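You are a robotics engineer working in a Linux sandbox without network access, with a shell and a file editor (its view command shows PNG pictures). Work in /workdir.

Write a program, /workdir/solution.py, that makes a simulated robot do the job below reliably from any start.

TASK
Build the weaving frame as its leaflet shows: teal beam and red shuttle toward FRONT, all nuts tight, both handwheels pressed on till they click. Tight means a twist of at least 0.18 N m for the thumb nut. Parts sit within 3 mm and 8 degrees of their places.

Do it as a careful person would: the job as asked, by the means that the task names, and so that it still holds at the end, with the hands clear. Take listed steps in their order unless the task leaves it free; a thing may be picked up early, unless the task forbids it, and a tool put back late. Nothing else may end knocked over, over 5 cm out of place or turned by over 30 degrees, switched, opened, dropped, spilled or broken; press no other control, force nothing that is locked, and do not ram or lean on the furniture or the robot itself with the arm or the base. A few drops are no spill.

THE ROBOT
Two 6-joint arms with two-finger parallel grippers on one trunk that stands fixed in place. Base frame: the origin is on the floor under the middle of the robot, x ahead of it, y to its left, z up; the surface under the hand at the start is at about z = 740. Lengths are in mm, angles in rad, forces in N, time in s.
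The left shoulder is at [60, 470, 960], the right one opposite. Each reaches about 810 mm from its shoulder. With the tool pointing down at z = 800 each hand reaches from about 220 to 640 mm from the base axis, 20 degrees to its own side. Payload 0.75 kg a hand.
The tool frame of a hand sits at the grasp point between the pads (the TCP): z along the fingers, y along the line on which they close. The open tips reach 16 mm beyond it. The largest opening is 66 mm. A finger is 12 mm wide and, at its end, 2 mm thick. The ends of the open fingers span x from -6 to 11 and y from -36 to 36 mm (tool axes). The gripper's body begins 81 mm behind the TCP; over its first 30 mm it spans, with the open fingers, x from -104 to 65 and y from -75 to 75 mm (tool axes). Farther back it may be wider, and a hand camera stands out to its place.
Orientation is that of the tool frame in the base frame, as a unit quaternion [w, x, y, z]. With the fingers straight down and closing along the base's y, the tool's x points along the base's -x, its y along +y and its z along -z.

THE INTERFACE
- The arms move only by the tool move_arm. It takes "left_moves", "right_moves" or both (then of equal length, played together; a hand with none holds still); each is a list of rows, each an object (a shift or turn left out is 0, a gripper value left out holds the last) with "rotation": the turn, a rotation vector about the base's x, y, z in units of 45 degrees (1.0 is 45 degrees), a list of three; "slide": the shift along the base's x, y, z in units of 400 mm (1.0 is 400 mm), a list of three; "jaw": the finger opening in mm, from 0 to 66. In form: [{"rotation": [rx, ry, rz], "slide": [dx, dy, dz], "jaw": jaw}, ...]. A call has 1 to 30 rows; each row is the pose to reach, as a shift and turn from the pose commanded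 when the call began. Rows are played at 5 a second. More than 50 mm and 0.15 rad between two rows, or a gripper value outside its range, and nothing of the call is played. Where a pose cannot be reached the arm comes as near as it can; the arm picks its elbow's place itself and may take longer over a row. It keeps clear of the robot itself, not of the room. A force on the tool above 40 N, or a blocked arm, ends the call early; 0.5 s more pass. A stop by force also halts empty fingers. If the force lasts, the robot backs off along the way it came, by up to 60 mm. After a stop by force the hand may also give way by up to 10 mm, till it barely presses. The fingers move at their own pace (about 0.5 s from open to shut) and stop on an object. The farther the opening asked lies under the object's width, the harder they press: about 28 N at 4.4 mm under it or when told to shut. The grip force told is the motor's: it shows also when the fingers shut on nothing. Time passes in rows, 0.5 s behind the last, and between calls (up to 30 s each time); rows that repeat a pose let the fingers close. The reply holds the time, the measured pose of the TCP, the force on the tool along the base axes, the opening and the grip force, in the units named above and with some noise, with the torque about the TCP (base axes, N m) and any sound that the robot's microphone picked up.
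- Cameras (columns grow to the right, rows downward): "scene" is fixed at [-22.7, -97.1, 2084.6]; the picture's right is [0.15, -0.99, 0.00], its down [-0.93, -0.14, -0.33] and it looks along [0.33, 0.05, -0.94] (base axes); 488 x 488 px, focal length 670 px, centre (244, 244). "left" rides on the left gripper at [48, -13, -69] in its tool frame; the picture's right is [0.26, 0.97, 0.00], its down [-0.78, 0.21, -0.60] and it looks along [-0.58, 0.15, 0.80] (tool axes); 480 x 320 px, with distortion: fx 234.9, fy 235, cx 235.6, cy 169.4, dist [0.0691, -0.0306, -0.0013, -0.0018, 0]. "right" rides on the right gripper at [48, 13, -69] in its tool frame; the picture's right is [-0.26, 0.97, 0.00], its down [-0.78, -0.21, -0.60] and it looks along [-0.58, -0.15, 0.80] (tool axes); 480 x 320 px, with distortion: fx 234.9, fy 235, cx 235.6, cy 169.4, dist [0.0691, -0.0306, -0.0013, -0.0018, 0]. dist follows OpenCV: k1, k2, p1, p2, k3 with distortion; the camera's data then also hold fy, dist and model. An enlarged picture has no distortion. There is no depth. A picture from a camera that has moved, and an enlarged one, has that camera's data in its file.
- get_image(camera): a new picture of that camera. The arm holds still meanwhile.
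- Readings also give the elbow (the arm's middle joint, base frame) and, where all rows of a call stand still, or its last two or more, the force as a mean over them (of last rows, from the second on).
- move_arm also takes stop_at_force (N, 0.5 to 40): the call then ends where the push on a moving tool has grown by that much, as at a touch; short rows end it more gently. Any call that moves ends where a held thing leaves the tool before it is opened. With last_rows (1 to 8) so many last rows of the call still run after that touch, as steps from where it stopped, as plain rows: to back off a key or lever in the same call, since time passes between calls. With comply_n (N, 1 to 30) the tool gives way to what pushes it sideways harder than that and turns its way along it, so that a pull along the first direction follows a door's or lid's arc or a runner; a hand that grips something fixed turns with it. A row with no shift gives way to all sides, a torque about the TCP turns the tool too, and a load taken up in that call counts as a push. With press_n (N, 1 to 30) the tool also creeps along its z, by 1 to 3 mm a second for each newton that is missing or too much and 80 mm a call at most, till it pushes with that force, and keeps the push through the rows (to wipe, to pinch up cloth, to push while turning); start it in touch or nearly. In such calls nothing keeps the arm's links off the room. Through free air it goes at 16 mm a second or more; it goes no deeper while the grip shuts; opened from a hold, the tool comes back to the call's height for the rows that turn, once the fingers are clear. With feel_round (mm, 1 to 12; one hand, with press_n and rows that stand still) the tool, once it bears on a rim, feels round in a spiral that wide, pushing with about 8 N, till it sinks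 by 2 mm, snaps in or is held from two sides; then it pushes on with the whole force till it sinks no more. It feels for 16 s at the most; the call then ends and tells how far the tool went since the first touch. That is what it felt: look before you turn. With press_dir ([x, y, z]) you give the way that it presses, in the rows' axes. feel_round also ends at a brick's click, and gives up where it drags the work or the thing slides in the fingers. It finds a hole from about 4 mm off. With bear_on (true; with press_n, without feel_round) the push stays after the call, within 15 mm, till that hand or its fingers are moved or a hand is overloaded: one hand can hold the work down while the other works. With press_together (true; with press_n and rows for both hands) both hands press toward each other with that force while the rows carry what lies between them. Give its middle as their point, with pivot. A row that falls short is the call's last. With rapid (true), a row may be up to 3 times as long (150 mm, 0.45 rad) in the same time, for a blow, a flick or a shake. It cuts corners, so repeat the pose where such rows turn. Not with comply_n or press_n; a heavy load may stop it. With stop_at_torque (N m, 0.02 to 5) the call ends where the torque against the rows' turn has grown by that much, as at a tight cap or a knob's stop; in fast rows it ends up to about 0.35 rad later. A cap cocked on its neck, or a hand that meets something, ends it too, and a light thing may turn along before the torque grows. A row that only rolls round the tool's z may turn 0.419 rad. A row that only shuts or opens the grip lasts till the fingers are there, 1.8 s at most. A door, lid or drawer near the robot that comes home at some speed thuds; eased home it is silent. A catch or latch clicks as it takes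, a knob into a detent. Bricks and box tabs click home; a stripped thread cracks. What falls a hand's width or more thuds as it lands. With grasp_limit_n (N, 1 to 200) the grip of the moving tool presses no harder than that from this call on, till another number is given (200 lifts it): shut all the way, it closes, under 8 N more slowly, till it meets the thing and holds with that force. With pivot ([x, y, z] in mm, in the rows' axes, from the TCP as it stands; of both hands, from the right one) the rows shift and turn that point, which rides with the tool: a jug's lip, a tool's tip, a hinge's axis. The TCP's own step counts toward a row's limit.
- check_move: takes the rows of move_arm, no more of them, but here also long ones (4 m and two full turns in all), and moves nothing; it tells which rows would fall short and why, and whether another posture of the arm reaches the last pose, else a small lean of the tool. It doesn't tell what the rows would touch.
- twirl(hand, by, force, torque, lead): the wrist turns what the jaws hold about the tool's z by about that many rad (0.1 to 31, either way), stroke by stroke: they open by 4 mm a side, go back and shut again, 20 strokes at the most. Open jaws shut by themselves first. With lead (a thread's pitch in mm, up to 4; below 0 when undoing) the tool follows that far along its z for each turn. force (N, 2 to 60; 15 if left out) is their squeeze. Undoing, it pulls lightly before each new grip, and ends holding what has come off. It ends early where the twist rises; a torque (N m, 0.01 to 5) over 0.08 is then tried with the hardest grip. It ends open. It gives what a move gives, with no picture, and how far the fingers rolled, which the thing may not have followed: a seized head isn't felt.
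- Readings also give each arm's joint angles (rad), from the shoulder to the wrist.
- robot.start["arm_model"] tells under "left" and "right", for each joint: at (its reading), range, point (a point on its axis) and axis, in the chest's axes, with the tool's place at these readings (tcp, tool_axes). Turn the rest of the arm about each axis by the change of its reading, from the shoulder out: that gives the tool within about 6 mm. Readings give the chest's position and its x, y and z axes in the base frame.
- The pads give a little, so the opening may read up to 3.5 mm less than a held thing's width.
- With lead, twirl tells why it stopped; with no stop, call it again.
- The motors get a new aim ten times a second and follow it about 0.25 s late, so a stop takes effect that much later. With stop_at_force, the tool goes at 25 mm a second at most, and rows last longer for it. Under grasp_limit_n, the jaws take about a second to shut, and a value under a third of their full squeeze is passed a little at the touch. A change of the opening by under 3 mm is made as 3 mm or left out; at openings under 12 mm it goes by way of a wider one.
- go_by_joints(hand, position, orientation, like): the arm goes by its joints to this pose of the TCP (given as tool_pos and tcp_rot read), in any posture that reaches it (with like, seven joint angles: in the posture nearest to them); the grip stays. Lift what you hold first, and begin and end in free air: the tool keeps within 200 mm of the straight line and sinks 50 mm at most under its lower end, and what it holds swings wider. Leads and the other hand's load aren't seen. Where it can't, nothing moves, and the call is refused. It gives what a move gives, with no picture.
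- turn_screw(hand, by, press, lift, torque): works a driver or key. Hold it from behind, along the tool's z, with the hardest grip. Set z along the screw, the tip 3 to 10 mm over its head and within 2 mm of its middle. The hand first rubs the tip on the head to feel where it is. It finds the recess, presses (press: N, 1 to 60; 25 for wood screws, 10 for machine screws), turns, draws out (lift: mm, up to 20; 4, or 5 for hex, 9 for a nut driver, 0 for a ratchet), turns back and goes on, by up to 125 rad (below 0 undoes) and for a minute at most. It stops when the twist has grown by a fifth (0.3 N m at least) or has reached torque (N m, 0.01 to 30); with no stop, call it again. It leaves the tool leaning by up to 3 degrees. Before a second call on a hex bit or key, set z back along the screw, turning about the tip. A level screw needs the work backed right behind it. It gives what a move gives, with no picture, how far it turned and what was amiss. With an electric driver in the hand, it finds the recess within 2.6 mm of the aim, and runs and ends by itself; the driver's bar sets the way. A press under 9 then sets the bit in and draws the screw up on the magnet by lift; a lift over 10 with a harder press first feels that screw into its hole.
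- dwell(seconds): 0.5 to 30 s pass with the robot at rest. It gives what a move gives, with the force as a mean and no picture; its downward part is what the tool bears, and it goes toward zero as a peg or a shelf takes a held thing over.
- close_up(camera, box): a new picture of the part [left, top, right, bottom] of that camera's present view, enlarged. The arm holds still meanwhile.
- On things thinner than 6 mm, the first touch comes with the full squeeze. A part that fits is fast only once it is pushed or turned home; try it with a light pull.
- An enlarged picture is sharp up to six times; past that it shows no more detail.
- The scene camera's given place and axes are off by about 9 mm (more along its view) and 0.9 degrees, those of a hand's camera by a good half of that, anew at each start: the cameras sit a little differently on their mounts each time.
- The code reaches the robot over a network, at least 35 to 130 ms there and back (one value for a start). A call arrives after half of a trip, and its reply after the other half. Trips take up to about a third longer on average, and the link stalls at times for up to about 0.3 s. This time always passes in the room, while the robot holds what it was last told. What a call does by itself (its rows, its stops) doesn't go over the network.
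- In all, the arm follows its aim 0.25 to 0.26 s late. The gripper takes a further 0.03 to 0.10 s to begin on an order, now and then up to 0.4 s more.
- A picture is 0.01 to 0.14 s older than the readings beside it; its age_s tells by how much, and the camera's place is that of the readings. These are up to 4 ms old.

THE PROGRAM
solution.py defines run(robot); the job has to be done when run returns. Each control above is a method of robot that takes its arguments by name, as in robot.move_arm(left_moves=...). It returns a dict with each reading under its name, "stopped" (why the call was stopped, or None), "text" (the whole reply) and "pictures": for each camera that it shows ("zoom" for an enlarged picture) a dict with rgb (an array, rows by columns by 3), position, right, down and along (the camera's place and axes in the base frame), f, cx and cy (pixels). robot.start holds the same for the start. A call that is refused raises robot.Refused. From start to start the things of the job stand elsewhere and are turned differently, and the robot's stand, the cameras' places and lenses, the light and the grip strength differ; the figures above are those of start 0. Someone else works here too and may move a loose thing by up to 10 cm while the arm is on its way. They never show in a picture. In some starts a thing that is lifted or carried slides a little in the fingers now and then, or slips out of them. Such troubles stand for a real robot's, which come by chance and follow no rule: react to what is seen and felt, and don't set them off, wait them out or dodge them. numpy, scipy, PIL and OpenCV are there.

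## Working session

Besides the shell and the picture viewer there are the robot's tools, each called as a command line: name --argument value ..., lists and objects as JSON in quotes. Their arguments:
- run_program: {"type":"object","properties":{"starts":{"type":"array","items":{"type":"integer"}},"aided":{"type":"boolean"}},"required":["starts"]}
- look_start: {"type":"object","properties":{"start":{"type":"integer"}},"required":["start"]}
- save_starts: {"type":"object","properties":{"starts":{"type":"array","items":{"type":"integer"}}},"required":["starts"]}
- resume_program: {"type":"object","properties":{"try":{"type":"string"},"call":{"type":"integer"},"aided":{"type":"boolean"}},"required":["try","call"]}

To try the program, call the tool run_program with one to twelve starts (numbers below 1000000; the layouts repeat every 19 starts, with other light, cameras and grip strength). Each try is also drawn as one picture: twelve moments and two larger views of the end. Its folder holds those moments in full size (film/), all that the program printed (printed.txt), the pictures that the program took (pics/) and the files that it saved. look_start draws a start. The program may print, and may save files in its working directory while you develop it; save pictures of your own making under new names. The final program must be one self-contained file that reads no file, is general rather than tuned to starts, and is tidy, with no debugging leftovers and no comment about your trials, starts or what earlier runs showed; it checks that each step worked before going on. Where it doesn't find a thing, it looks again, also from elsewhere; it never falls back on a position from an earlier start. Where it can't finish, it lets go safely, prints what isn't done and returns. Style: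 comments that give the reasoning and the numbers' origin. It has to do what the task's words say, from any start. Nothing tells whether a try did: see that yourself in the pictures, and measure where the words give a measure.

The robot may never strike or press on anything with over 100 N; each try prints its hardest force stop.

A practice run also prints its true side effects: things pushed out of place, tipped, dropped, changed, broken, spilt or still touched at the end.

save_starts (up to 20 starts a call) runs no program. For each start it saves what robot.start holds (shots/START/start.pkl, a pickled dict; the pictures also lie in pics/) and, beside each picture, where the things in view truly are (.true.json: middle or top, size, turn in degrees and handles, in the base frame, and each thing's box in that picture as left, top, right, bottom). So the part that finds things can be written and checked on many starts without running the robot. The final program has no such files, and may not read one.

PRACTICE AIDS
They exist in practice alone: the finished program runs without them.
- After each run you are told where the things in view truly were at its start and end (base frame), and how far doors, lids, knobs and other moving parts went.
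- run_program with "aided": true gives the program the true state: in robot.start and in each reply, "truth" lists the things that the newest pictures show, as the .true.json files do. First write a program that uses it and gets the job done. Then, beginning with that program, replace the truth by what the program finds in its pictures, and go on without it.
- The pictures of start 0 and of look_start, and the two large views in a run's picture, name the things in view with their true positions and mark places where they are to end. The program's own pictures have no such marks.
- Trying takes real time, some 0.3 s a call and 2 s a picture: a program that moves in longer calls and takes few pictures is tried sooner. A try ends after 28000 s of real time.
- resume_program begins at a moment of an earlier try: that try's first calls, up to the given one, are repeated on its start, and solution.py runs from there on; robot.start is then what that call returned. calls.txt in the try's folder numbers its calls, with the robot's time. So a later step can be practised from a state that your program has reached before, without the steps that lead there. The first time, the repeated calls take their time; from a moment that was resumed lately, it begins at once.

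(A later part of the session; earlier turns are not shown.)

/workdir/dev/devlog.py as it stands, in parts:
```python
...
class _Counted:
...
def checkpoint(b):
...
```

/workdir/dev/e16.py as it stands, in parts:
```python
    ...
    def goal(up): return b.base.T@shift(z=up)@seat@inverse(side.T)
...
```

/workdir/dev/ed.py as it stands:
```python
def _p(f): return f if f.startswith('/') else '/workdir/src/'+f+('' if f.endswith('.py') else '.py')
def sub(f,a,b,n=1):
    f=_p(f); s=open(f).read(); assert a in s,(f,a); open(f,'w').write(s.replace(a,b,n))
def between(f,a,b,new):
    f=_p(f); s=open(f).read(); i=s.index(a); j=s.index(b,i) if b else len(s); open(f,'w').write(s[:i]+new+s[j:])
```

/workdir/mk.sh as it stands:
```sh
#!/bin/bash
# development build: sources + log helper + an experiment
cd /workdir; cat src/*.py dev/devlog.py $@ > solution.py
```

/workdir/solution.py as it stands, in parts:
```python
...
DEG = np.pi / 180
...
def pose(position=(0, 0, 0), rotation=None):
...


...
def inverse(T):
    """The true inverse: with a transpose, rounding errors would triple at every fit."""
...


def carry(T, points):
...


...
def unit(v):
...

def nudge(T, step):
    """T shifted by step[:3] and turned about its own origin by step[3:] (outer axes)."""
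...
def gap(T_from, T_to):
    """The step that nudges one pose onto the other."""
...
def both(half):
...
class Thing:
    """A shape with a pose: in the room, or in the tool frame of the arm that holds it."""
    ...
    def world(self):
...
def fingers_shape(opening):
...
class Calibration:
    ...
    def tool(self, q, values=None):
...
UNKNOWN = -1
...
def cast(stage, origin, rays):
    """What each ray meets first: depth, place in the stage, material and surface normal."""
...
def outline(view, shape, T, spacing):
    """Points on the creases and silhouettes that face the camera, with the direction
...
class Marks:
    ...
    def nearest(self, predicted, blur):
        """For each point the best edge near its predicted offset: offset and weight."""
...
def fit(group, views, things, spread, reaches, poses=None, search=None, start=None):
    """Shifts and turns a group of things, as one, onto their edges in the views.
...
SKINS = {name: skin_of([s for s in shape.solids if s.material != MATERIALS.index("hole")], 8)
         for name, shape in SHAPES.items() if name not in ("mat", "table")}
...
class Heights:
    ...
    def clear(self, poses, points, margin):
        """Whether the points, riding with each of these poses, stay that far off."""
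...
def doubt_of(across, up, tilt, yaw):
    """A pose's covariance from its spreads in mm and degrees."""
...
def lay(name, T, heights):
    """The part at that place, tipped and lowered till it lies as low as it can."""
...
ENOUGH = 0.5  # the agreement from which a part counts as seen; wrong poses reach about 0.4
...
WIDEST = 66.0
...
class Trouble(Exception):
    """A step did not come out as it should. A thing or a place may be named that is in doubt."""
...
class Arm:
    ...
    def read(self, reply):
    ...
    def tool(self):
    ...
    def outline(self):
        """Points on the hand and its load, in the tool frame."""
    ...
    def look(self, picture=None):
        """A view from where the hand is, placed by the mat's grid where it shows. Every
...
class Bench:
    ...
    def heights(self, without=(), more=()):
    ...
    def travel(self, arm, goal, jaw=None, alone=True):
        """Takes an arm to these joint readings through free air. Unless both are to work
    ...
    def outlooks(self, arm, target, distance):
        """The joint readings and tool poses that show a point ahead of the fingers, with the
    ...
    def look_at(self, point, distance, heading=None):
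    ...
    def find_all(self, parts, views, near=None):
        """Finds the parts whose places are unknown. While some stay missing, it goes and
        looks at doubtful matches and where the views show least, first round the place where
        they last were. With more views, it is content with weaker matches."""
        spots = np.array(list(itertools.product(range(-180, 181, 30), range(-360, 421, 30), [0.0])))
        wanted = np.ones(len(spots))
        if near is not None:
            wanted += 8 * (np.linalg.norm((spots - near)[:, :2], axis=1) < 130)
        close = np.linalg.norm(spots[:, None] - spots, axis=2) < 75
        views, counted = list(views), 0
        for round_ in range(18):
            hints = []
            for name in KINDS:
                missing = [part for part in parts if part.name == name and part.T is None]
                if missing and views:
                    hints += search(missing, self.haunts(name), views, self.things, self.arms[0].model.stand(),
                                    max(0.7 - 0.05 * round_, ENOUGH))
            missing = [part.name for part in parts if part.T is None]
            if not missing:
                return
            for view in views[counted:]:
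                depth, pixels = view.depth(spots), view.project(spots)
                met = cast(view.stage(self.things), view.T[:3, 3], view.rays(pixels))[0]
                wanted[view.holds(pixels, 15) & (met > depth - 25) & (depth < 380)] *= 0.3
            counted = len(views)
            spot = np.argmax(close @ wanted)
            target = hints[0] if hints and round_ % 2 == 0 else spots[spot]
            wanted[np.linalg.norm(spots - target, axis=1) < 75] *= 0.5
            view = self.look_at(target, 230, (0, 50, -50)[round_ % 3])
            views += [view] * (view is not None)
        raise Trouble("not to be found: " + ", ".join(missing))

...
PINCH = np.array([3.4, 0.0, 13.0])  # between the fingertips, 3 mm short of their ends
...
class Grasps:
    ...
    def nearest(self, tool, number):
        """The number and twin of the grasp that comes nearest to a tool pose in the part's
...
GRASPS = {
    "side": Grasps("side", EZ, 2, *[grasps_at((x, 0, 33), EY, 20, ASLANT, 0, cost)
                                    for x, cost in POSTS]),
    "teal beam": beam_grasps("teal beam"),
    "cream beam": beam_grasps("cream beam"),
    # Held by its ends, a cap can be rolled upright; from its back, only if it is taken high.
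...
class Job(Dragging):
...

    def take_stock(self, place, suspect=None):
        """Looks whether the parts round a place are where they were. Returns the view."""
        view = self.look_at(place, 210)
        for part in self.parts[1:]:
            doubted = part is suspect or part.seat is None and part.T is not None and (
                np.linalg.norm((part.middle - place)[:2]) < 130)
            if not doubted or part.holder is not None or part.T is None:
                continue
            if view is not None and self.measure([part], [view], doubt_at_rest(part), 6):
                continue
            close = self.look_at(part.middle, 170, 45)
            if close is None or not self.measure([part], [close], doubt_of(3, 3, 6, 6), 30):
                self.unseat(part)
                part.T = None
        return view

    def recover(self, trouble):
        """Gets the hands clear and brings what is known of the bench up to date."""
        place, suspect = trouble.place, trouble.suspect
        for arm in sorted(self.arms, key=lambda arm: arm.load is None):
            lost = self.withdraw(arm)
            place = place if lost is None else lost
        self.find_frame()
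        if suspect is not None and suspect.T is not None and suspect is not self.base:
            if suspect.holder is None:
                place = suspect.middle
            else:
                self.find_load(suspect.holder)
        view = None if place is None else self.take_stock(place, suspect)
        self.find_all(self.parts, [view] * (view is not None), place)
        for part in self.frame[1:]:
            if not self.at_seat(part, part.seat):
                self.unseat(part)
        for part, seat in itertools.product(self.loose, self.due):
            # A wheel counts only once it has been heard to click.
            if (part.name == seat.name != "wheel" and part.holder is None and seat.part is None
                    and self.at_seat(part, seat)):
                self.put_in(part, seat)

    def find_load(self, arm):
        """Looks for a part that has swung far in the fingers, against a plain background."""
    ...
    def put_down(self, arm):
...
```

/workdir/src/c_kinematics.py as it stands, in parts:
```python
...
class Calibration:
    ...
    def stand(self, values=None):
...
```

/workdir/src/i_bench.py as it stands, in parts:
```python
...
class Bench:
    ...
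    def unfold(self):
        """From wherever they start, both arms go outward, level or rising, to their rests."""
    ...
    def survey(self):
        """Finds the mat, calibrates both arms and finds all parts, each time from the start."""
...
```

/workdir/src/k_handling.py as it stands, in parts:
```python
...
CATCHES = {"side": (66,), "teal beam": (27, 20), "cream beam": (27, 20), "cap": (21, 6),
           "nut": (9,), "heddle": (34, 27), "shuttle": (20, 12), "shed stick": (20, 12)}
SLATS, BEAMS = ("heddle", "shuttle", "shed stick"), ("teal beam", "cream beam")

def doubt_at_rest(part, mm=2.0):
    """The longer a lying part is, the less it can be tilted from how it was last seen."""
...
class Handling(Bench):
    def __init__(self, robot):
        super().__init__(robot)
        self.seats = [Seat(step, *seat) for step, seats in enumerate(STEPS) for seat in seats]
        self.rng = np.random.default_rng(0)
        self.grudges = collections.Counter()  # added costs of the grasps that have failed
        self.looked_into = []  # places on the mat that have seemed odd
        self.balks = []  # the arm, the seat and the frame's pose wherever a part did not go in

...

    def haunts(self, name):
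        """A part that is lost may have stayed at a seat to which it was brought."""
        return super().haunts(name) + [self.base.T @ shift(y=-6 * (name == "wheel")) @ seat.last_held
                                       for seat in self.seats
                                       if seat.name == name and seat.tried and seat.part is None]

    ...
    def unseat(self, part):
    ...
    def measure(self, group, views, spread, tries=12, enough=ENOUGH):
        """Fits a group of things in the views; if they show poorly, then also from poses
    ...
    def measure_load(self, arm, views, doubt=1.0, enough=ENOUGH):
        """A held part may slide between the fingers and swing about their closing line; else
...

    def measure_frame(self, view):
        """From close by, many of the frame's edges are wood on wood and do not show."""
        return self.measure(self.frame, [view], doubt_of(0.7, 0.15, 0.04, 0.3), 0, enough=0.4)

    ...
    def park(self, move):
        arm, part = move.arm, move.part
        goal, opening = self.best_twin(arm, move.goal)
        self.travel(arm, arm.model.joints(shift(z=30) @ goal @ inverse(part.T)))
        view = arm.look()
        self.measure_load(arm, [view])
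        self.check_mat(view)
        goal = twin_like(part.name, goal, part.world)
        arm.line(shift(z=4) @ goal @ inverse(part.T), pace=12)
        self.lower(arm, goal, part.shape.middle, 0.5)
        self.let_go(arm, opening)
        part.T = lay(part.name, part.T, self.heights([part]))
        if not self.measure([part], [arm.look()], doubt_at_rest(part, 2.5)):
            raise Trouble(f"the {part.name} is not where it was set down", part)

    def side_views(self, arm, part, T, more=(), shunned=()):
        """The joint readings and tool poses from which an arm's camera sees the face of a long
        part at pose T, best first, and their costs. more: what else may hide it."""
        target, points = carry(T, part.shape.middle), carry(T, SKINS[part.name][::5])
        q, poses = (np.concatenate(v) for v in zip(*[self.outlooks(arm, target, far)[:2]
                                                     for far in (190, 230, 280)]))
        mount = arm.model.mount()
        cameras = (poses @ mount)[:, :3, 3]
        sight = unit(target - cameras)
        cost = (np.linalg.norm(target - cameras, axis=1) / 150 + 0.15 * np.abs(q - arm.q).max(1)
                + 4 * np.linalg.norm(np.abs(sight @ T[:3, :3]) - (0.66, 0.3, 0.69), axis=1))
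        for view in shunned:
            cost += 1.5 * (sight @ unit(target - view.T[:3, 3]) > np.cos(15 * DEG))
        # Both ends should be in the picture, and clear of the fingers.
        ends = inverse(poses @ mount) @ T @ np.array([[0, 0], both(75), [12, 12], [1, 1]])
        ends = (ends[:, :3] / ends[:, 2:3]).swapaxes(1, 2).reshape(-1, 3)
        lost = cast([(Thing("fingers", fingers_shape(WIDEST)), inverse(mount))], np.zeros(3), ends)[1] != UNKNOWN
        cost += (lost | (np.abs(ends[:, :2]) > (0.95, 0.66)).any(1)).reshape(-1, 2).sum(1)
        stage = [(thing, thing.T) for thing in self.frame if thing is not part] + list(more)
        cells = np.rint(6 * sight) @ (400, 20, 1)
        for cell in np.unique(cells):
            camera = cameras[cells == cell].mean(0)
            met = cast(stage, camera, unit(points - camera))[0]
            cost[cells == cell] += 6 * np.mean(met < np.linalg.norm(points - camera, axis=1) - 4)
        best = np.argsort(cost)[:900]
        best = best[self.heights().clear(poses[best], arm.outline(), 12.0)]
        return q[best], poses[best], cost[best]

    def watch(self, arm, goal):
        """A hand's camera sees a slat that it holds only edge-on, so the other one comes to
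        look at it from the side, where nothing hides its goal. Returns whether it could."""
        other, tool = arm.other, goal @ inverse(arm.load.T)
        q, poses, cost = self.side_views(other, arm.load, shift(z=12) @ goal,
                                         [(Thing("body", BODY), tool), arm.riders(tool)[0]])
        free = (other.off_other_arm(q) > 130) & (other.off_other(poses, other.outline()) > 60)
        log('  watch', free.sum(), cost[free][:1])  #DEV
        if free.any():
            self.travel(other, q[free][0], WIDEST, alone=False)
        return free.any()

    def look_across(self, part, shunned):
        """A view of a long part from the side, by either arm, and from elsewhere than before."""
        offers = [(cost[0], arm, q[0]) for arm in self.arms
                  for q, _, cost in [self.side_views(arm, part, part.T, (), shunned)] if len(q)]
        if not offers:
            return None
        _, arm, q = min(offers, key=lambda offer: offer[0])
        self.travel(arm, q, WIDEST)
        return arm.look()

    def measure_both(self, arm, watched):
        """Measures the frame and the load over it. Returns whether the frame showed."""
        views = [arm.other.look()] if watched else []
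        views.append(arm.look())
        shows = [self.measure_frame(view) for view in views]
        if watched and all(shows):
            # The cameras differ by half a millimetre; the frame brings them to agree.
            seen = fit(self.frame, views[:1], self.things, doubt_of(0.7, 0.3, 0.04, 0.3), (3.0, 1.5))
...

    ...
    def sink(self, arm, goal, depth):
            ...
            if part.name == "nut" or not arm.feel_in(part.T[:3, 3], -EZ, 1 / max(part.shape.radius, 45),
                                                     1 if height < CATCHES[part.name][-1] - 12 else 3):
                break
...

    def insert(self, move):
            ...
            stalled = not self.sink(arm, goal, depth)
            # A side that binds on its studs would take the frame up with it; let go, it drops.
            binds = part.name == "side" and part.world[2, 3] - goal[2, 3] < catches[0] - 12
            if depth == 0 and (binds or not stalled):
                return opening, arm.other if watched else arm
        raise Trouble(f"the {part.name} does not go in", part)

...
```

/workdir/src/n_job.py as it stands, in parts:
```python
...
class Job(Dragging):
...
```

```bash
cd /workdir/dev; sed -n 150,266p ../src/j_grasps.py; grep -n "measure_load\|find_load" ../src/*.py
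```

```text
    [("wheel", shift(x, WHEEL_Y, AXLE_Z)) for x in both(BEAM_X)],
    [("heddle", shift(z=BOARD + SLOTS[0][2]))],
    [("shuttle", shift(-STICK_X, 0, BOARD + SLOTS[1][2])),
     ("shed stick", shift(STICK_X, 0, BOARD + SLOTS[1][2]))],
]
# How far above their seats parts are planned to be let go. A nut slips on its stud's tip by
# some 2.5 mm before the thread takes. The sticks are put right down, but there a finger that
# opens leans on the heddle, which the plan would not allow.
LET_GO = {"shuttle": 7.0, "shed stick": 7.0, "nut": 6.5}
# How a part can be set down on the mat for a while, and at what cost.
PARKING = {
    "side": [(UPRIGHT, 0)],
    "cap": [(UPRIGHT, 0), (ON_SIDE, 0.3), (ON_OTHER_SIDE, 0.3), (UPSIDE_DOWN, 0.3)],
    "nut": [(UPRIGHT, 0), (ON_SIDE, 2)],
    "wheel": [(ON_SIDE, 0.5), (ON_OTHER_SIDE, 0.5)],
}
MOVE_COST = 2.0


class Seat:
    def __init__(self, step, name, T):
        self.step, self.name, self.T = step, name, T
        self.part, self.tried = None, False
        self.done = False  # a nut has to be tight as well

    @property
    def last_held(self):
        """The part's pose when the hand lets go, in the base's frame."""
        return shift(z=LET_GO.get(self.name, 0)) @ self.T

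    @property
    def grasps(self):
        """Which grasps will do: a nut is turned about the tool's own axis, and a wheel is
        pushed from behind."""
        poses = GRASPS[self.name].poses
        if self.name == "nut":
            return np.arange(len(poses)) == len(poses) - 1
        return (poses[:, 1, 2] > 0.2) | (self.name != "wheel")


class Move:
    """One arm takes a part by a grasp and sets it down at a goal: a seat or a parking place."""

    def __init__(self, cost, arm, part, number, twin, goal, seat):
        self.cost, self.arm, self.part, self.goal, self.seat = cost, arm, part, goal, seat
        grasps, self.number = GRASPS[part.name], number
        self.grasp, self.width = grasps.poses[number], grasps.widths[number]
        self.twin = grasps.twins[twin]


def parking_places(name, heights, base, rng, count):
    """Random free places on the mat and on the base's board, and what it costs to use each."""
    # Beams and slats can only go back to their holders; a wheel may, if a cradle is empty.
    places = [pose(place) for place in HOLDERS.get(name, ())
              if name != "wheel" or heights.under(np.array([place]), 1.0)[0] < 20]
    costs = [1.0 if name == "wheel" else 4.0] * len(places)
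    for (rest, cost), (ground, half, share) in itertools.product(PARKING.get(name, ()), (
            (pose(), MAT_HALF, 1.0), (base @ shift(z=BOARD), np.array([45, 45]), 0.3))):
        rest = rest @ pose(-SHAPES[name].middle)
        rest[2, 3] -= carry(rest, SHAPES[name].corners)[:, 2].min()
        poses = hinge(2, rng.uniform(-np.pi, np.pi, 12 * count))
        poses[:, :2, 3] = rng.uniform(-1, 1, (len(poses), 2)) * half
        poses = ground @ poses @ rest
        spots = SKINS[name] @ poses[:, :3, :3].swapaxes(1, 2) + poses[:, None, :3, 3]
        free = heights.under(spots, 12.0) < ground[2, 3] + 7.5
        free &= (np.abs(spots[..., :2]) < MAT_HALF - 8).all(2)
        chosen = poses[free.all(1)][:int(share * count / (1 + 2 * cost))]
        places += list(chosen)
        costs += [cost] * len(chosen)
    return places, np.array(costs, float)


def holds_as_it_lies(arm, part, stances, heights, wanted):
    """As holds, but a part that is in that hand counts as it truly lies there."""
    cost = holds(arm, part.name, stances, heights, wanted)
    if part.holder is arm:
        tools = (np.array(stances)[:, None] @ GRASPS[part.name].twins @ inverse(part.T)).reshape(-1, 4, 4)
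        cost[:, part.grasp][~bearable(arm, tools, heights).reshape(len(stances), -1)] = np.inf
    return cost


def plan_move(bench, part, seats, places=(), prices=()):
    """The first move on the cheapest way of a part to one of the seats, by way of these
    parking places if that helps. With no seats, the way ends at a parking place."""
    heights, name = bench.heights([part]), part.name
    stances = [bench.base.T @ seat.last_held for seat in seats] + list(places)
    numbers = np.arange(len(GRASPS[name].poses))
    taking, setting = [], []  # by arm, grasp and twin; by arm, stance and grasp
    for arm in bench.arms:
        cost = holds(arm, name, [part.world], heights, arm.load is None and part.holder is None)[0]
        if part.holder is arm:
            cost[part.grasp] = 0
        taking.append(cost + [[bench.grudges[part, arm, number]] for number in numbers])
        # A relay may go on by any grasp; otherwise only those count that can be had now.
        wanted = np.array([seat.grasps for seat in seats] + [numbers >= 0] * len(places))
        if not (len(seats) and len(places)):
            wanted &= np.isfinite(cost).any(1)
        cost = holds_as_it_lies(arm, part, stances, heights, wanted)
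        if name == "wheel" and seats:
            before = [bench.base.T @ shift(y=-APPROACH) @ seat.T for seat in seats]
            cost[:len(seats)] = np.maximum(
                cost[:len(seats)], holds_as_it_lies(arm, part, before, heights, wanted[:len(seats)]))
        setting.append(cost.min(2))
    taking, setting = np.array(taking), np.array(setting)
    for k, seat in enumerate(seats):
        setting[:, k] += [[bench.hindrance(arm, seat)] for arm in bench.arms]
    prices = np.r_[np.zeros(len(seats)), prices]
    to_go = np.where(np.arange(len(stances)) < (len(seats) or len(stances)), 0, np.inf)
    for _ in range(4):
        onward = (setting + (to_go + prices)[:, None]).min(1) + MOVE_COST
        to_go = np.minimum(to_go, (setting + onward[:, None]).min((0, 2)))
    arriving = setting + (to_go + prices)[:, None] + MOVE_COST
    total = taking + arriving.min(1)[..., None]
    a, number, twin = np.unravel_index(total.argmin(), total.shape)
    k = arriving[a, :, number].argmin()
    return Move(total.min(), bench.arms[a], part, number, twin, stances[k],
                seats[k] if k < len(seats) else None)
../src/k_handling.py:108:    def measure_load(self, arm, views, doubt=1.0, enough=ENOUGH):
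../src/k_handling.py:208:            self.measure_load(arm, [arm.look()])
../src/k_handling.py:258:        self.measure_load(arm, [view])
../src/k_handling.py:327:        self.measure_load(arm, views, enough=0.38)  # against the frame, wood shows poorly
../src/l_fastening.py:182:            self.measure_load(arm, [view])
../src/n_job.py:177:                self.find_load(suspect.holder)
../src/n_job.py:189:    def find_load(self, arm):
../src/n_job.py:192:        self.measure_load(arm, [arm.look()], 2.5)
```

```bash
cd /workdir/dev; cat > /tmp/x.py <<'E'
from ed import *
import re
k=open('/workdir/src/k_handling.py').read()
a=k.index('    def side_views('); b=k.index('    def watch(')
c=k.index('    def look_across('); d=k.index('    def measure_both(')
k=k[:a]+k[b:c]+k[d:]
open('/workdir/src/k_handling.py','w').write(k)
sub('i_bench','''    def haunts(self, name):''','''    def side_views(self, arm, part, T, more=(), shunned=()):
        """The joint readings and tool poses from which an arm's camera sees the face of a long
        part at pose T, best first, and their costs. more: what else may hide it."""
        half = (part.shape.high - part.shape.low) / 2
        along = np.eye(3)[half.argmax()]
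        target, points = carry(T, part.shape.middle), carry(T, SKINS[part.name][::5])
        q, poses = (np.concatenate(v) for v in zip(*[self.outlooks(arm, target, far)[:2]
                                                     for far in (190, 230, 280)]))
        mount = arm.model.mount()
        cameras = (poses @ mount)[:, :3, 3]
        sight = unit(target - cameras)
        cost = (np.linalg.norm(target - cameras, axis=1) / 150 + 0.15 * np.abs(q - arm.q).max(1)
                + 4 * np.linalg.norm(np.abs(sight @ T[:3, :3]) - np.where(along, 0.3, 0.67), axis=1))
        for view in shunned:
            cost += 1.5 * (sight @ unit(target - view.T[:3, 3]) > np.cos(25 * DEG))
        # Both ends should be in the picture, and clear of the fingers.
        ends = carry(T, part.shape.middle + np.outer(both(0.95), half * along))
        ends = inverse(poses @ mount) @ np.r_[ends.T, [[1, 1]]]
        ends = (ends[:, :3] / ends[:, 2:3]).swapaxes(1, 2).reshape(-1, 3)
        lost = cast([(Thing("fingers", fingers_shape(WIDEST)), inverse(mount))], np.zeros(3), ends)[1] != UNKNOWN
        cost += (lost | (np.abs(ends[:, :2]) > (0.95, 0.66)).any(1)).reshape(-1, 2).sum(1)
        stage = [(t, t.T) for t in self.things if t in self.parts and t is not part and t.holder is None]
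        cells = np.rint(6 * sight) @ (400, 20, 1)
        for cell in np.unique(cells):
            camera = cameras[cells == cell].mean(0)
            met = cast(stage + list(more), camera, unit(points - camera))[0]
            cost[cells == cell] += 6 * np.mean(met < np.linalg.norm(points - camera, axis=1) - 4)
        best = np.argsort(cost)[:900]
        best = best[self.heights().clear(poses[best], arm.outline(), 12.0)]
        return q[best], poses[best], cost[best]

    def look_across(self, part, shunned):
        """A view of a long part from the side, by a free hand, and from elsewhere than before."""
        offers = [(cost[0], arm, q[0]) for arm in self.arms if arm.load is None
                  for q, _, cost in [self.side_views(arm, part, part.T, (), shunned)] if len(q)]
        if not offers:
            return None
        _, arm, q = min(offers, key=lambda offer: offer[0])
        self.travel(arm, q, WIDEST)
        return arm.look()

    def haunts(self, name):''')
sub('i_bench','''        views, counted = list(views), 0
''','''        views, counted, studied = list(views), 0, []
        caps = [part for part in parts if part.name == "cap" and part.T is None]
''')
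sub('i_bench','''            if not missing:
                return
''','''            if not missing:
                # Seen from above only, a cap's height and which way up it lies are in doubt.
                fresh = [cap for cap in caps if all(np.linalg.norm(cap.middle - place) > 25 for place in studied)]
                if not fresh:
                    return
                for cap in fresh:
                    studied.append(cap.middle)
                    first = [view for view in [self.look_across(cap, ())] if view]
                    views += first + [view for view in [self.look_across(cap, first)] if view]
                for cap in fresh:
                    cap.T = None
                continue
''')
sub('i_bench','''        raise Trouble("not to be found: " + ", ".join(missing))''','''        raise Trouble("not to be found: " + ", ".join(part.name for part in parts if part.T is None))''')
sub('i_bench','''            missing = [part.name for part in parts if part.T is None]
            if not missing:
''','''            if all(part.T is not None for part in parts):
''')

# loads
between('k_handling','    def measure_load(','    def measure_frame(','''    def measure_load(self, arm, views, doubt=1.0, enough=ENOUGH):
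        """A held part may slide between the fingers and swing about their closing line; else
        they keep it in their middle and square to their faces. Returns whether it showed."""
        part, before, axes = arm.load, arm.load.T, arm.tool[:3, :3]
        grasp = GRASPS[part.name].poses[part.grasp] @ pose(PINCH)
        part.T = nudge(pose(PINCH), gap(pose(PINCH), part.T @ grasp) * (1, 0, 1, 0, 1, 0)) @ inverse(grasp)
        lever = part.world[:3, 3] - carry(arm.tool, PINCH)
        slopes = np.block([[axes, np.cross(axes.T, lever).T], [np.zeros((3, 3)), axes]])
        # A nut's tilt hardly shows, and its weight has no lever to swing it. A slat lies flat
        # between the pads.
        swings = [0.5, 0.7, 1.0] if part.name == "nut" else [0.02, 3.0, 0.6] if part.name in SLATS else [1.5, 3.0, 1.0]
        spread = slopes @ np.diag(np.r_[1.5, 0.5, 1.5, np.array(swings) * DEG] ** 2) @ slopes.T
        if not self.measure([part], views, spread * doubt ** 2, int(12 * doubt ** 2), enough):
            part.T = before
            return False
        part.grasp, twin = GRASPS[part.name].nearest(inverse(part.T), part.grasp)
        part.T = part.T @ twin
        return True

    def check_load(self, arm, views, enough=ENOUGH):
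        if not self.measure_load(arm, views, enough=enough):
            raise Trouble(f"the {arm.load.name} does not show in the hand", arm.load)

''')
sub('k_handling','''            self.measure_load(arm, [arm.look()])
''','''            self.check_load(arm, [arm.look()])
''')
sub('l_fastening','''self.measure_load(arm, [view])''','''self.check_load(arm, [view])''')
sub('k_handling','''        self.measure_load(arm, views, enough=0.38)  # against the frame, wood shows poorly
''','''        # Against the frame, wood shows poorly, and the fit of a slat strays to other long edges;
        # so it has to be clearly better than no change.
        still = fit([arm.load], views, self.things, doubt_of(0.2, 0.2, 0.05, 0.1), (2.5, 1.5))[2]
        if arm.load.name in SLATS and still > 0.25:
            self.measure_load(arm, views, enough=max(still + 0.04, 0.42))
        else:
            self.check_load(arm, views, 0.38)
''')
sub('k_handling','''        part.T = lay(part.name, part.T, self.heights([part]))
''','''        part.T = goal if part.name in SLATS + BEAMS else lay(part.name, part.T, self.heights([part]))
''')
sub('k_handling','''SLATS, BEAMS =''','''# A part that stays lower than this, even when rubbed about, is past its catches: it binds, or a
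# finger bears on something. Let go, it drops. Lifted, a side would take the frame up with it.
DROPS = {"side": 54, "teal beam": 8, "cream beam": 8, "heddle": 11, "shuttle": 9, "shed stick": 9}
SLATS, BEAMS =''')
sub('k_handling','''            # A side that binds on its studs would take the frame up with it; let go, it drops.
            binds = part.name == "side" and part.world[2, 3] - goal[2, 3] < catches[0] - 12
            if depth == 0 and (binds or not stalled):
''','''            # A cap that stays 6 mm high is taken to stand on its tongue, the first three times.
            drops = part.world[2, 3] - goal[2, 3] < DROPS.get(part.name, 8 * (failures > 2))
            if depth == 0 and not stalled or stalled and drops and part.name != "nut":
''')
sub('k_handling','''        self.looked_into = []''','''        self.suspicions = collections.Counter()  # how often each part has been in doubt
        self.looked_into = []''')

# recovery
between('n_job','    def take_stock(','    def recover(','''    def take_stock(self, place, suspect=None):
        """Looks whether the parts round a place are where they were; those that are not, and a
        loose one that keeps giving trouble, count as lost. Returns the view."""
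        view = self.look_at(place, 210)
        for part in self.parts[1:]:
            doubted = part is suspect or part.seat is None and part.T is not None and (
                np.linalg.norm((part.middle - place)[:2]) < 130)
            if not doubted or part.holder is not None or part.T is None:
                continue
            lost = part is suspect and part.seat is None and (part.name == "cap" or self.suspicions[part] > 1)
            if not lost and not (view and self.measure([part], [view], doubt_at_rest(part), 6)):
                close = part.name != "cap" and self.look_at(part.middle, 170, 45)
                lost = not (close and self.measure([part], [close], doubt_of(3, 3, 6, 6), 30))
            if lost:
                self.unseat(part)
                part.T = None
        return view

''')
sub('n_job','''            if suspect.holder is None:
                place = suspect.middle
            else:
                self.find_load(suspect.holder)
''','''            self.suspicions[suspect] += 1
            if suspect.holder is None:
                place = suspect.middle
            elif not self.find_load(suspect.holder) or self.suspicions[suspect] % 2 == 0:
                self.put_down(suspect.holder)  # a new grasp may do better
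''')
sub('n_job','''        self.measure_load(arm, [arm.look()], 2.5)''','''        return self.measure_load(arm, [arm.look()], 2.5)''')
E
PYTHONPATH=. python /tmp/x.py; cd ..; ./mk.sh; python -c "
import ast;ast.parse(open('solution.py').read())"; python -m pyflakes solution.py 2>/dev/null | head; sed -n '/def insert/,/does not go in/p' src/k_handling.py | tail -32
```

```text
            goal = twin_like(part.name, self.base.T @ place, part.world)
            goal = nudge(goal, _LOG.get('inject', np.zeros(6)))  #DEV
            height = part.world[2, 3] - goal[2, 3]
            tilted = apart(part.shape, part.world, shift(z=height) @ self.guided(part, goal)) > 3
            if part.name in SLATS + BEAMS:  # with both ends in their slots, it cannot go astray
                tilted &= height + STUD_Y * abs(part.world[2, 1]) > catches[-1] - 2
            log('  peck', peck, 'height', height, tilted, gap(part.world, goal) * [1, 1, 1, 1e3, 1e3, 1e3])  #DEV
            if part.name == "nut" and height < floor + 1.5 and not tilted:
                return opening, arm
            if peck == 0 or tilted or stalled:
                failures += peck > 0
                if failures > 8:
                    break
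                # What the cameras cannot tell is found by trying to the side, spread evenly.
                aside = 0.6 * np.sqrt(failures) * np.exp(2.4j * failures)
                goal = shift(aside.real, aside.imag) @ goal
                if not bearable(arm, np.array([shift(z=floor) @ goal @ inverse(part.T)]), self.heights())[0]:
                    raise Trouble(f"the {part.name} has turned too far in the fingers")
                height = catches[0] + 7
                self.hover(arm, goal, height)
            depth = max([catch - 4.5 for catch in catches if catch < height + 2.5], default=0)
            if depth == 0 and height > 10:
                arm.line(shift(z=4) @ self.guided(part, goal) @ inverse(part.T), pace=8)
            # A long part that keeps catching with one end is put in by feel alone.
            if depth < floor + 3 or failures > 1 and part.name in SLATS + BEAMS:
                depth = floor
            stalled = not self.sink(arm, goal, depth)
            # A cap that stays 6 mm high is taken to stand on its tongue, the first three times.
            drops = part.world[2, 3] - goal[2, 3] < DROPS.get(part.name, 8 * (failures > 2))
            if depth == 0 and not stalled or stalled and drops and part.name != "nut":
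                return opening, arm.other if watched else arm
        raise Trouble(f"the {part.name} does not go in", part)
```

```bash
cd /workdir/dev; cat > /tmp/x.py <<'E'
from ed import *
sub('k_handling','''1 if height < CATCHES[part.name][-1] - 12 else 3):''','''1 if height < DROPS.get(part.name, 0) - 2 else 3):''')
E
PYTHONPATH=. python /tmp/x.py; cat > e43.py <<'E'
def run(robot):
    job = Job(_Counted(robot)); _LOG['bench'] = job
    job.unfold()
    job.survey(); checkpoint(job)
    for p in job.parts:
        if p.name=='cap': print(p.name, carry(inverse(job.arms[0].model.stand()),p.middle).round(), p.T[2,2].round(2))
E
cd ..; ./mk.sh dev/e43.py
```

```text
(no output)
```

run_program --starts '[62,71,69,68]'

```text
start 62: the program ran to its end; ended at 119 s after 64 calls; force stops 0; side effects: none; picture: runs/059_start62/film.png
truly, at the start (base frame, mm): frame base middle [515.0, 20.0, 790.0], turned -90.0 degrees; frame side middle [520.0, 175.0, 771.0], turned -91.0 degrees; frame side middle [520.0, 237.0, 771.0], turned -89.0 degrees; teal cloth beam middle [507.0, -232.0, 771.0], turned 0.0 degrees; cream warp beam middle [573.0, -232.0, 771.0], turned 0.0 degrees; bearing cap middle [379.0, 399.0, 752.0], turned -1.0 degrees; bearing cap middle [480.0, 372.0, 759.0], turned 132.0 degrees; bearing cap middle [604.0, 390.0, 750.0], turned -94.0 degrees; bearing cap middle [676.0, 301.0, 750.0], turned 11.0 degrees; heddle middle [628.0, -225.0, 796.0], turned -90.0 degrees; shed stick middle [452.0, -225.0, 773.0], turned -90.0 degrees; red stick shuttle middle [405.0, -225.0, 773.0], turned -90.0 degrees; handwheel middle [346.0, -130.0, 772.0], turned -161.0 degrees; handwheel middle [346.0, -200.0, 772.0], turned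 -161.0 degrees; thumb nut middle [355.0, 290.0, 757.0], turned -90.0 degrees; thumb nut middle [355.0, 240.0, 757.0], turned -135.0 degrees
truly, at the end (base frame, mm): frame base middle [515.0, 20.0, 790.0], turned -90.0 degrees; frame side middle [520.0, 175.0, 771.0], turned -91.0 degrees; frame side middle [520.0, 237.0, 771.0], turned -89.0 degrees; teal cloth beam middle [507.0, -232.0, 771.0], turned 0.0 degrees; cream warp beam middle [573.0, -232.0, 771.0], turned 0.0 degrees; bearing cap middle [379.0, 399.0, 752.0], turned -1.0 degrees; bearing cap middle [480.0, 372.0, 759.0], turned 132.0 degrees; bearing cap middle [604.0, 390.0, 750.0], turned -94.0 degrees; bearing cap middle [676.0, 301.0, 750.0], turned 11.0 degrees; heddle middle [628.0, -225.0, 796.0], turned -90.0 degrees; shed stick middle [452.0, -225.0, 773.0], turned -90.0 degrees; red stick shuttle middle [405.0, -225.0, 773.0], turned -90.0 degrees; handwheel middle [346.0, -130.0, 772.0], turned -161.0 degrees; handwheel middle [346.0, -200.0, 772.0], turned -161.0 degrees; thumb nut middle [355.0, 290.0, 757.0], turned -90.0 degrees; thumb nut middle [355.0, 240.0, 757.0], turned -135.0 degrees
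cap [668. 294. 750.] 0.0
cap [473. 367. 759.] 0.99
cap [597. 384. 751.] 0.98
cap [373. 394. 751.] 0.96

start 71: the program ran to its end; ended at 119 s after 63 calls; force stops 0; side effects: none; picture: runs/059_start71/film.png
truly, at the start (base frame, mm): frame base middle [465.0, 20.0, 790.0], turned -90.0 degrees; frame side middle [470.0, 175.0, 771.0], turned -91.0 degrees; frame side middle [470.0, 237.0, 771.0], turned -89.0 degrees; teal cloth beam middle [457.0, -232.0, 771.0], turned 0.0 degrees; cream warp beam middle [523.0, -232.0, 771.0], turned 0.0 degrees; bearing cap middle [417.0, 401.0, 747.0], turned 90.0 degrees; bearing cap middle [543.0, 399.0, 747.0], turned -109.0 degrees; bearing cap middle [345.0, 380.0, 752.0], turned -159.0 degrees; bearing cap middle [610.0, 310.0, 751.0], turned 170.0 degrees; heddle middle [578.0, -225.0, 796.0], turned -90.0 degrees; shed stick middle [402.0, -225.0, 773.0], turned -90.0 degrees; red stick shuttle middle [355.0, -225.0, 773.0], turned -90.0 degrees; handwheel middle [296.0, -130.0, 772.0], turned -161.0 degrees; handwheel middle [296.0, -200.0, 772.0], turned -161.0 degrees; thumb nut middle [305.0, 290.0, 757.0], turned -90.0 degrees; thumb nut middle [305.0, 228.0, 757.0], turned -90.0 degrees
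truly, at the end (base frame, mm): frame base middle [465.0, 20.0, 790.0], turned -90.0 degrees; frame side middle [470.0, 175.0, 771.0], turned -91.0 degrees; frame side middle [470.0, 237.0, 771.0], turned -89.0 degrees; teal cloth beam middle [457.0, -232.0, 771.0], turned 0.0 degrees; cream warp beam middle [523.0, -232.0, 771.0], turned 0.0 degrees; bearing cap middle [417.0, 401.0, 747.0], turned 90.0 degrees; bearing cap middle [543.0, 399.0, 747.0], turned -109.0 degrees; bearing cap middle [345.0, 380.0, 752.0], turned -159.0 degrees; bearing cap middle [610.0, 310.0, 751.0], turned 170.0 degrees; heddle middle [578.0, -225.0, 796.0], turned -90.0 degrees; shed stick middle [402.0, -225.0, 773.0], turned -90.0 degrees; red stick shuttle middle [355.0, -225.0, 773.0], turned -90.0 degrees; handwheel middle [296.0, -130.0, 772.0], turned -161.0 degrees; handwheel middle [296.0, -200.0, 772.0], turned -161.0 degrees; thumb nut middle [305.0, 290.0, 757.0], turned -90.0 degrees; thumb nut middle [305.0, 228.0, 757.0], turned -90.0 degrees
cap [539. 387. 745.] 0.99
cap [340. 372. 750.] 0.99
cap [604. 297. 748.] 0.99
cap [412. 392. 745.] 0.99

start 69: the program ran to its end; ended at 109 s after 62 calls; force stops 0; side effects: none; picture: runs/059_start69/film.png
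truly, at the start (base frame, mm): frame base middle [465.0, 20.0, 790.0], turned -90.0 degrees; frame side middle [470.0, 175.0, 771.0], turned -91.0 degrees; frame side middle [470.0, 237.0, 771.0], turned -89.0 degrees; teal cloth beam middle [457.0, -232.0, 771.0], turned 0.0 degrees; cream warp beam middle [523.0, -232.0, 771.0], turned 0.0 degrees; bearing cap middle [362.0, 351.0, 759.0], turned 171.0 degrees; bearing cap middle [495.0, 406.0, 750.0], turned -82.0 degrees; bearing cap middle [473.0, 320.0, 756.0], turned -104.0 degrees; bearing cap middle [581.0, 352.0, 760.0], turned 156.0 degrees; heddle middle [578.0, -225.0, 796.0], turned -90.0 degrees; shed stick middle [402.0, -225.0, 773.0], turned -90.0 degrees; red stick shuttle middle [355.0, -225.0, 773.0], turned -90.0 degrees; handwheel middle [296.0, -130.0, 772.0], turned -161.0 degrees; handwheel middle [296.0, -200.0, 772.0], turned -161.0 degrees; thumb nut middle [306.0, 309.0, 757.0], turned -116.0 degrees; thumb nut middle [305.0, 228.0, 757.0], turned -90.0 degrees
truly, at the end (base frame, mm): frame base middle [465.0, 20.0, 790.0], turned -90.0 degrees; frame side middle [470.0, 175.0, 771.0], turned -91.0 degrees; frame side middle [470.0, 237.0, 771.0], turned -89.0 degrees; teal cloth beam middle [457.0, -232.0, 771.0], turned 0.0 degrees; cream warp beam middle [523.0, -232.0, 771.0], turned 0.0 degrees; bearing cap middle [362.0, 351.0, 759.0], turned 171.0 degrees; bearing cap middle [495.0, 406.0, 750.0], turned -82.0 degrees; bearing cap middle [473.0, 320.0, 756.0], turned -104.0 degrees; bearing cap middle [581.0, 352.0, 760.0], turned 156.0 degrees; heddle middle [578.0, -225.0, 796.0], turned -90.0 degrees; shed stick middle [402.0, -225.0, 773.0], turned -90.0 degrees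; red stick shuttle middle [355.0, -225.0, 773.0], turned -90.0 degrees; handwheel middle [296.0, -130.0, 772.0], turned -161.0 degrees; handwheel middle [296.0, -200.0, 772.0], turned -161.0 degrees; thumb nut middle [306.0, 309.0, 757.0], turned -116.0 degrees; thumb nut middle [305.0, 228.0, 757.0], turned -90.0 degrees
cap [586. 341. 764.] 1.0
cap [477. 312. 760.] 0.99
cap [367. 345. 762.] 0.9
cap [501. 397. 754.] -0.02

start 68: the program ran to its end; ended at 125 s after 66 calls; force stops 0; side effects: none; picture: runs/059_start68/film.png
truly, at the start (base frame, mm): frame base middle [515.0, -30.0, 790.0], turned -90.0 degrees; frame side middle [520.0, 125.0, 771.0], turned -91.0 degrees; frame side middle [520.0, 187.0, 771.0], turned -89.0 degrees; teal cloth beam middle [507.0, -282.0, 771.0], turned 0.0 degrees; cream warp beam middle [573.0, -282.0, 771.0], turned 0.0 degrees; bearing cap middle [352.0, 298.0, 756.0], turned -8.0 degrees; bearing cap middle [574.0, 360.0, 747.0], turned 66.0 degrees; bearing cap middle [437.0, 269.0, 760.0], turned -178.0 degrees; bearing cap middle [637.0, 263.0, 759.0], turned -175.0 degrees; heddle middle [628.0, -275.0, 796.0], turned -90.0 degrees; shed stick middle [452.0, -275.0, 773.0], turned -90.0 degrees; red stick shuttle middle [405.0, -275.0, 773.0], turned -90.0 degrees; handwheel middle [346.0, -180.0, 772.0], turned -161.0 degrees; handwheel middle [346.0, -250.0, 772.0], turned -161.0 degrees; thumb nut middle [355.0, 240.0, 757.0], turned -90.0 degrees; thumb nut middle [355.0, 178.0, 757.0], turned -90.0 degrees
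truly, at the end (base frame, mm): frame base middle [515.0, -30.0, 790.0], turned -90.0 degrees; frame side middle [520.0, 125.0, 771.0], turned -91.0 degrees; frame side middle [520.0, 187.0, 771.0], turned -89.0 degrees; teal cloth beam middle [507.0, -282.0, 771.0], turned 0.0 degrees; cream warp beam middle [573.0, -282.0, 771.0], turned 0.0 degrees; bearing cap middle [352.0, 298.0, 756.0], turned -8.0 degrees; bearing cap middle [574.0, 360.0, 747.0], turned 66.0 degrees; bearing cap middle [437.0, 269.0, 760.0], turned -178.0 degrees; bearing cap middle [637.0, 263.0, 759.0], turned -175.0 degrees; heddle middle [628.0, -275.0, 796.0], turned -90.0 degrees; shed stick middle [452.0, -275.0, 773.0], turned -90.0 degrees; red stick shuttle middle [405.0, -275.0, 773.0], turned -90.0 degrees; handwheel middle [346.0, -180.0, 772.0], turned -161.0 degrees; handwheel middle [346.0, -250.0, 772.0], turned -161.0 degrees; thumb nut middle [355.0, 240.0, 757.0], turned -90.0 degrees; thumb nut middle [355.0, 178.0, 757.0], turned -90.0 degrees
cap [350. 301. 755.] 0.99
cap [635. 267. 757.] 1.0
cap [571. 363. 745.] 0.99
cap [434. 272. 759.] 1.0
```

```bash
cd /workdir && ./mk.sh && python -c "import ast;ast.parse(open('solution.py').read())" && wc -l solution.py src/*.py && ls runs 2>/dev/null | tail -3; ls | head -50
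```

```text
  3325 solution.py
    82 src/a_geometry.py
    97 src/b_solids.py
   100 src/b_things.py
   124 src/c_kinematics.py
   293 src/d_edges.py
   233 src/e_locate.py
    96 src/f_room.py
   216 src/g_search.py
   328 src/h_arm.py
   266 src/i_bench.py
   266 src/j_grasps.py
   436 src/k_handling.py
   210 src/l_fastening.py
   279 src/m_dragging.py
   256 src/n_job.py
  6607 total
059_start68
059_start69
059_start71
dev
mk.sh
mont.py
pics
runs
shots
solution.py
src
start0
```

```bash
cd /workdir && cat mk.sh && tail -30 solution.py && ls -d 0* | tail -5; ls runs | tail
```

```text
#!/bin/bash
# development build: sources + log helper + an experiment
cd /workdir; cat src/*.py dev/devlog.py $@ > solution.py
    def __init__(s,r): s.r=r; s.start=r.start; s.Refused=r.Refused
    def __getattr__(s,k):
        def f(**kw):
            if _tm.time()-_T0>_LOG.get('limit',7000): log('OUT OF TIME'); raise RuntimeError('dev time limit')
            rep=getattr(s.r,k)(**kw); _LOG['calls']+=1; _LOG['clock']=rep.get('clock',_LOG['clock']); _LOG['last']=rep
            odd=[l for l in rep['text'].splitlines() if l.strip() and 'joints allow' not in l and 'stops so far' not in l and not l.startswith(('left_','right_','chest','clock'))]
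            if k not in('close_up','check_move') and (rep.get('stopped') or odd): log('   >>',repr(rep.get('stopped')),' | '.join(odd)[:400])
            return rep
        return f
def checkpoint(b):
    _os.makedirs('state',exist_ok=True)
    d=dict(calls=_LOG['calls'],parts=[{k:(v.name if k=='holder' and v else b.seats.index(v) if k=='seat' and v else v) for k,v in p.__dict__.items() if k!='shape'} for p in b.parts],
      arms=[dict(model=a.model.__dict__,aim=a.aim,bias=a.bias,tint=a.tint,q=a.q) for a in b.arms],
      done=[s.done for s in b.seats],tried=[s.tried for s in b.seats],
      extra={k:v for k,v in b.__dict__.items() if isinstance(v,(np.ndarray,int,float))})
    _pk.dump(d,open(f'state/{_LOG["calls"]}.pkl','wb')); log('CHECKPOINT',_LOG['calls'])
def restore(cls,robot,path):
    d=_pk.load(open(path,'rb')); g=globals(); b=cls(robot)
    for a,s in zip(b.arms,d['arms']):
        a.model.__dict__.update(s['model']); a.read(robot.start); a.aim,a.bias,a.tint,a.q=s['aim'],s['bias'],s['tint'],s['q']
    for p,s in zip(b.parts,d['parts']):
        p.__dict__.update(s)
        if p.T is not None: p.T=pose(p.T[:3,3],Rotation.from_matrix(p.T[:3,:3]).as_matrix())
        if p.holder: p.holder=[a for a in b.arms if a.name==p.holder][0]; p.holder.load=p
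        if p.seat is not None: p.seat=b.seats[p.seat]; p.seat.part=p
    for s,f in zip(b.seats,d.get('done',[s.part is not None for s in b.seats])): s.done=f
    for s,f in zip(b.seats,d.get('tried',[])): s.tried=f
    g['_T0']=_tm.time()
    b.surveyed=True; b.__dict__.update(d['extra']); _LOG['calls']=d['calls']; _LOG['bench']=b
    return b
057_start68
057_start69
057_start71
057_start73
057_start74
057_start75
059_start62
059_start68
059_start69
059_start71ls: cannot access '0*': No such file or directory
```

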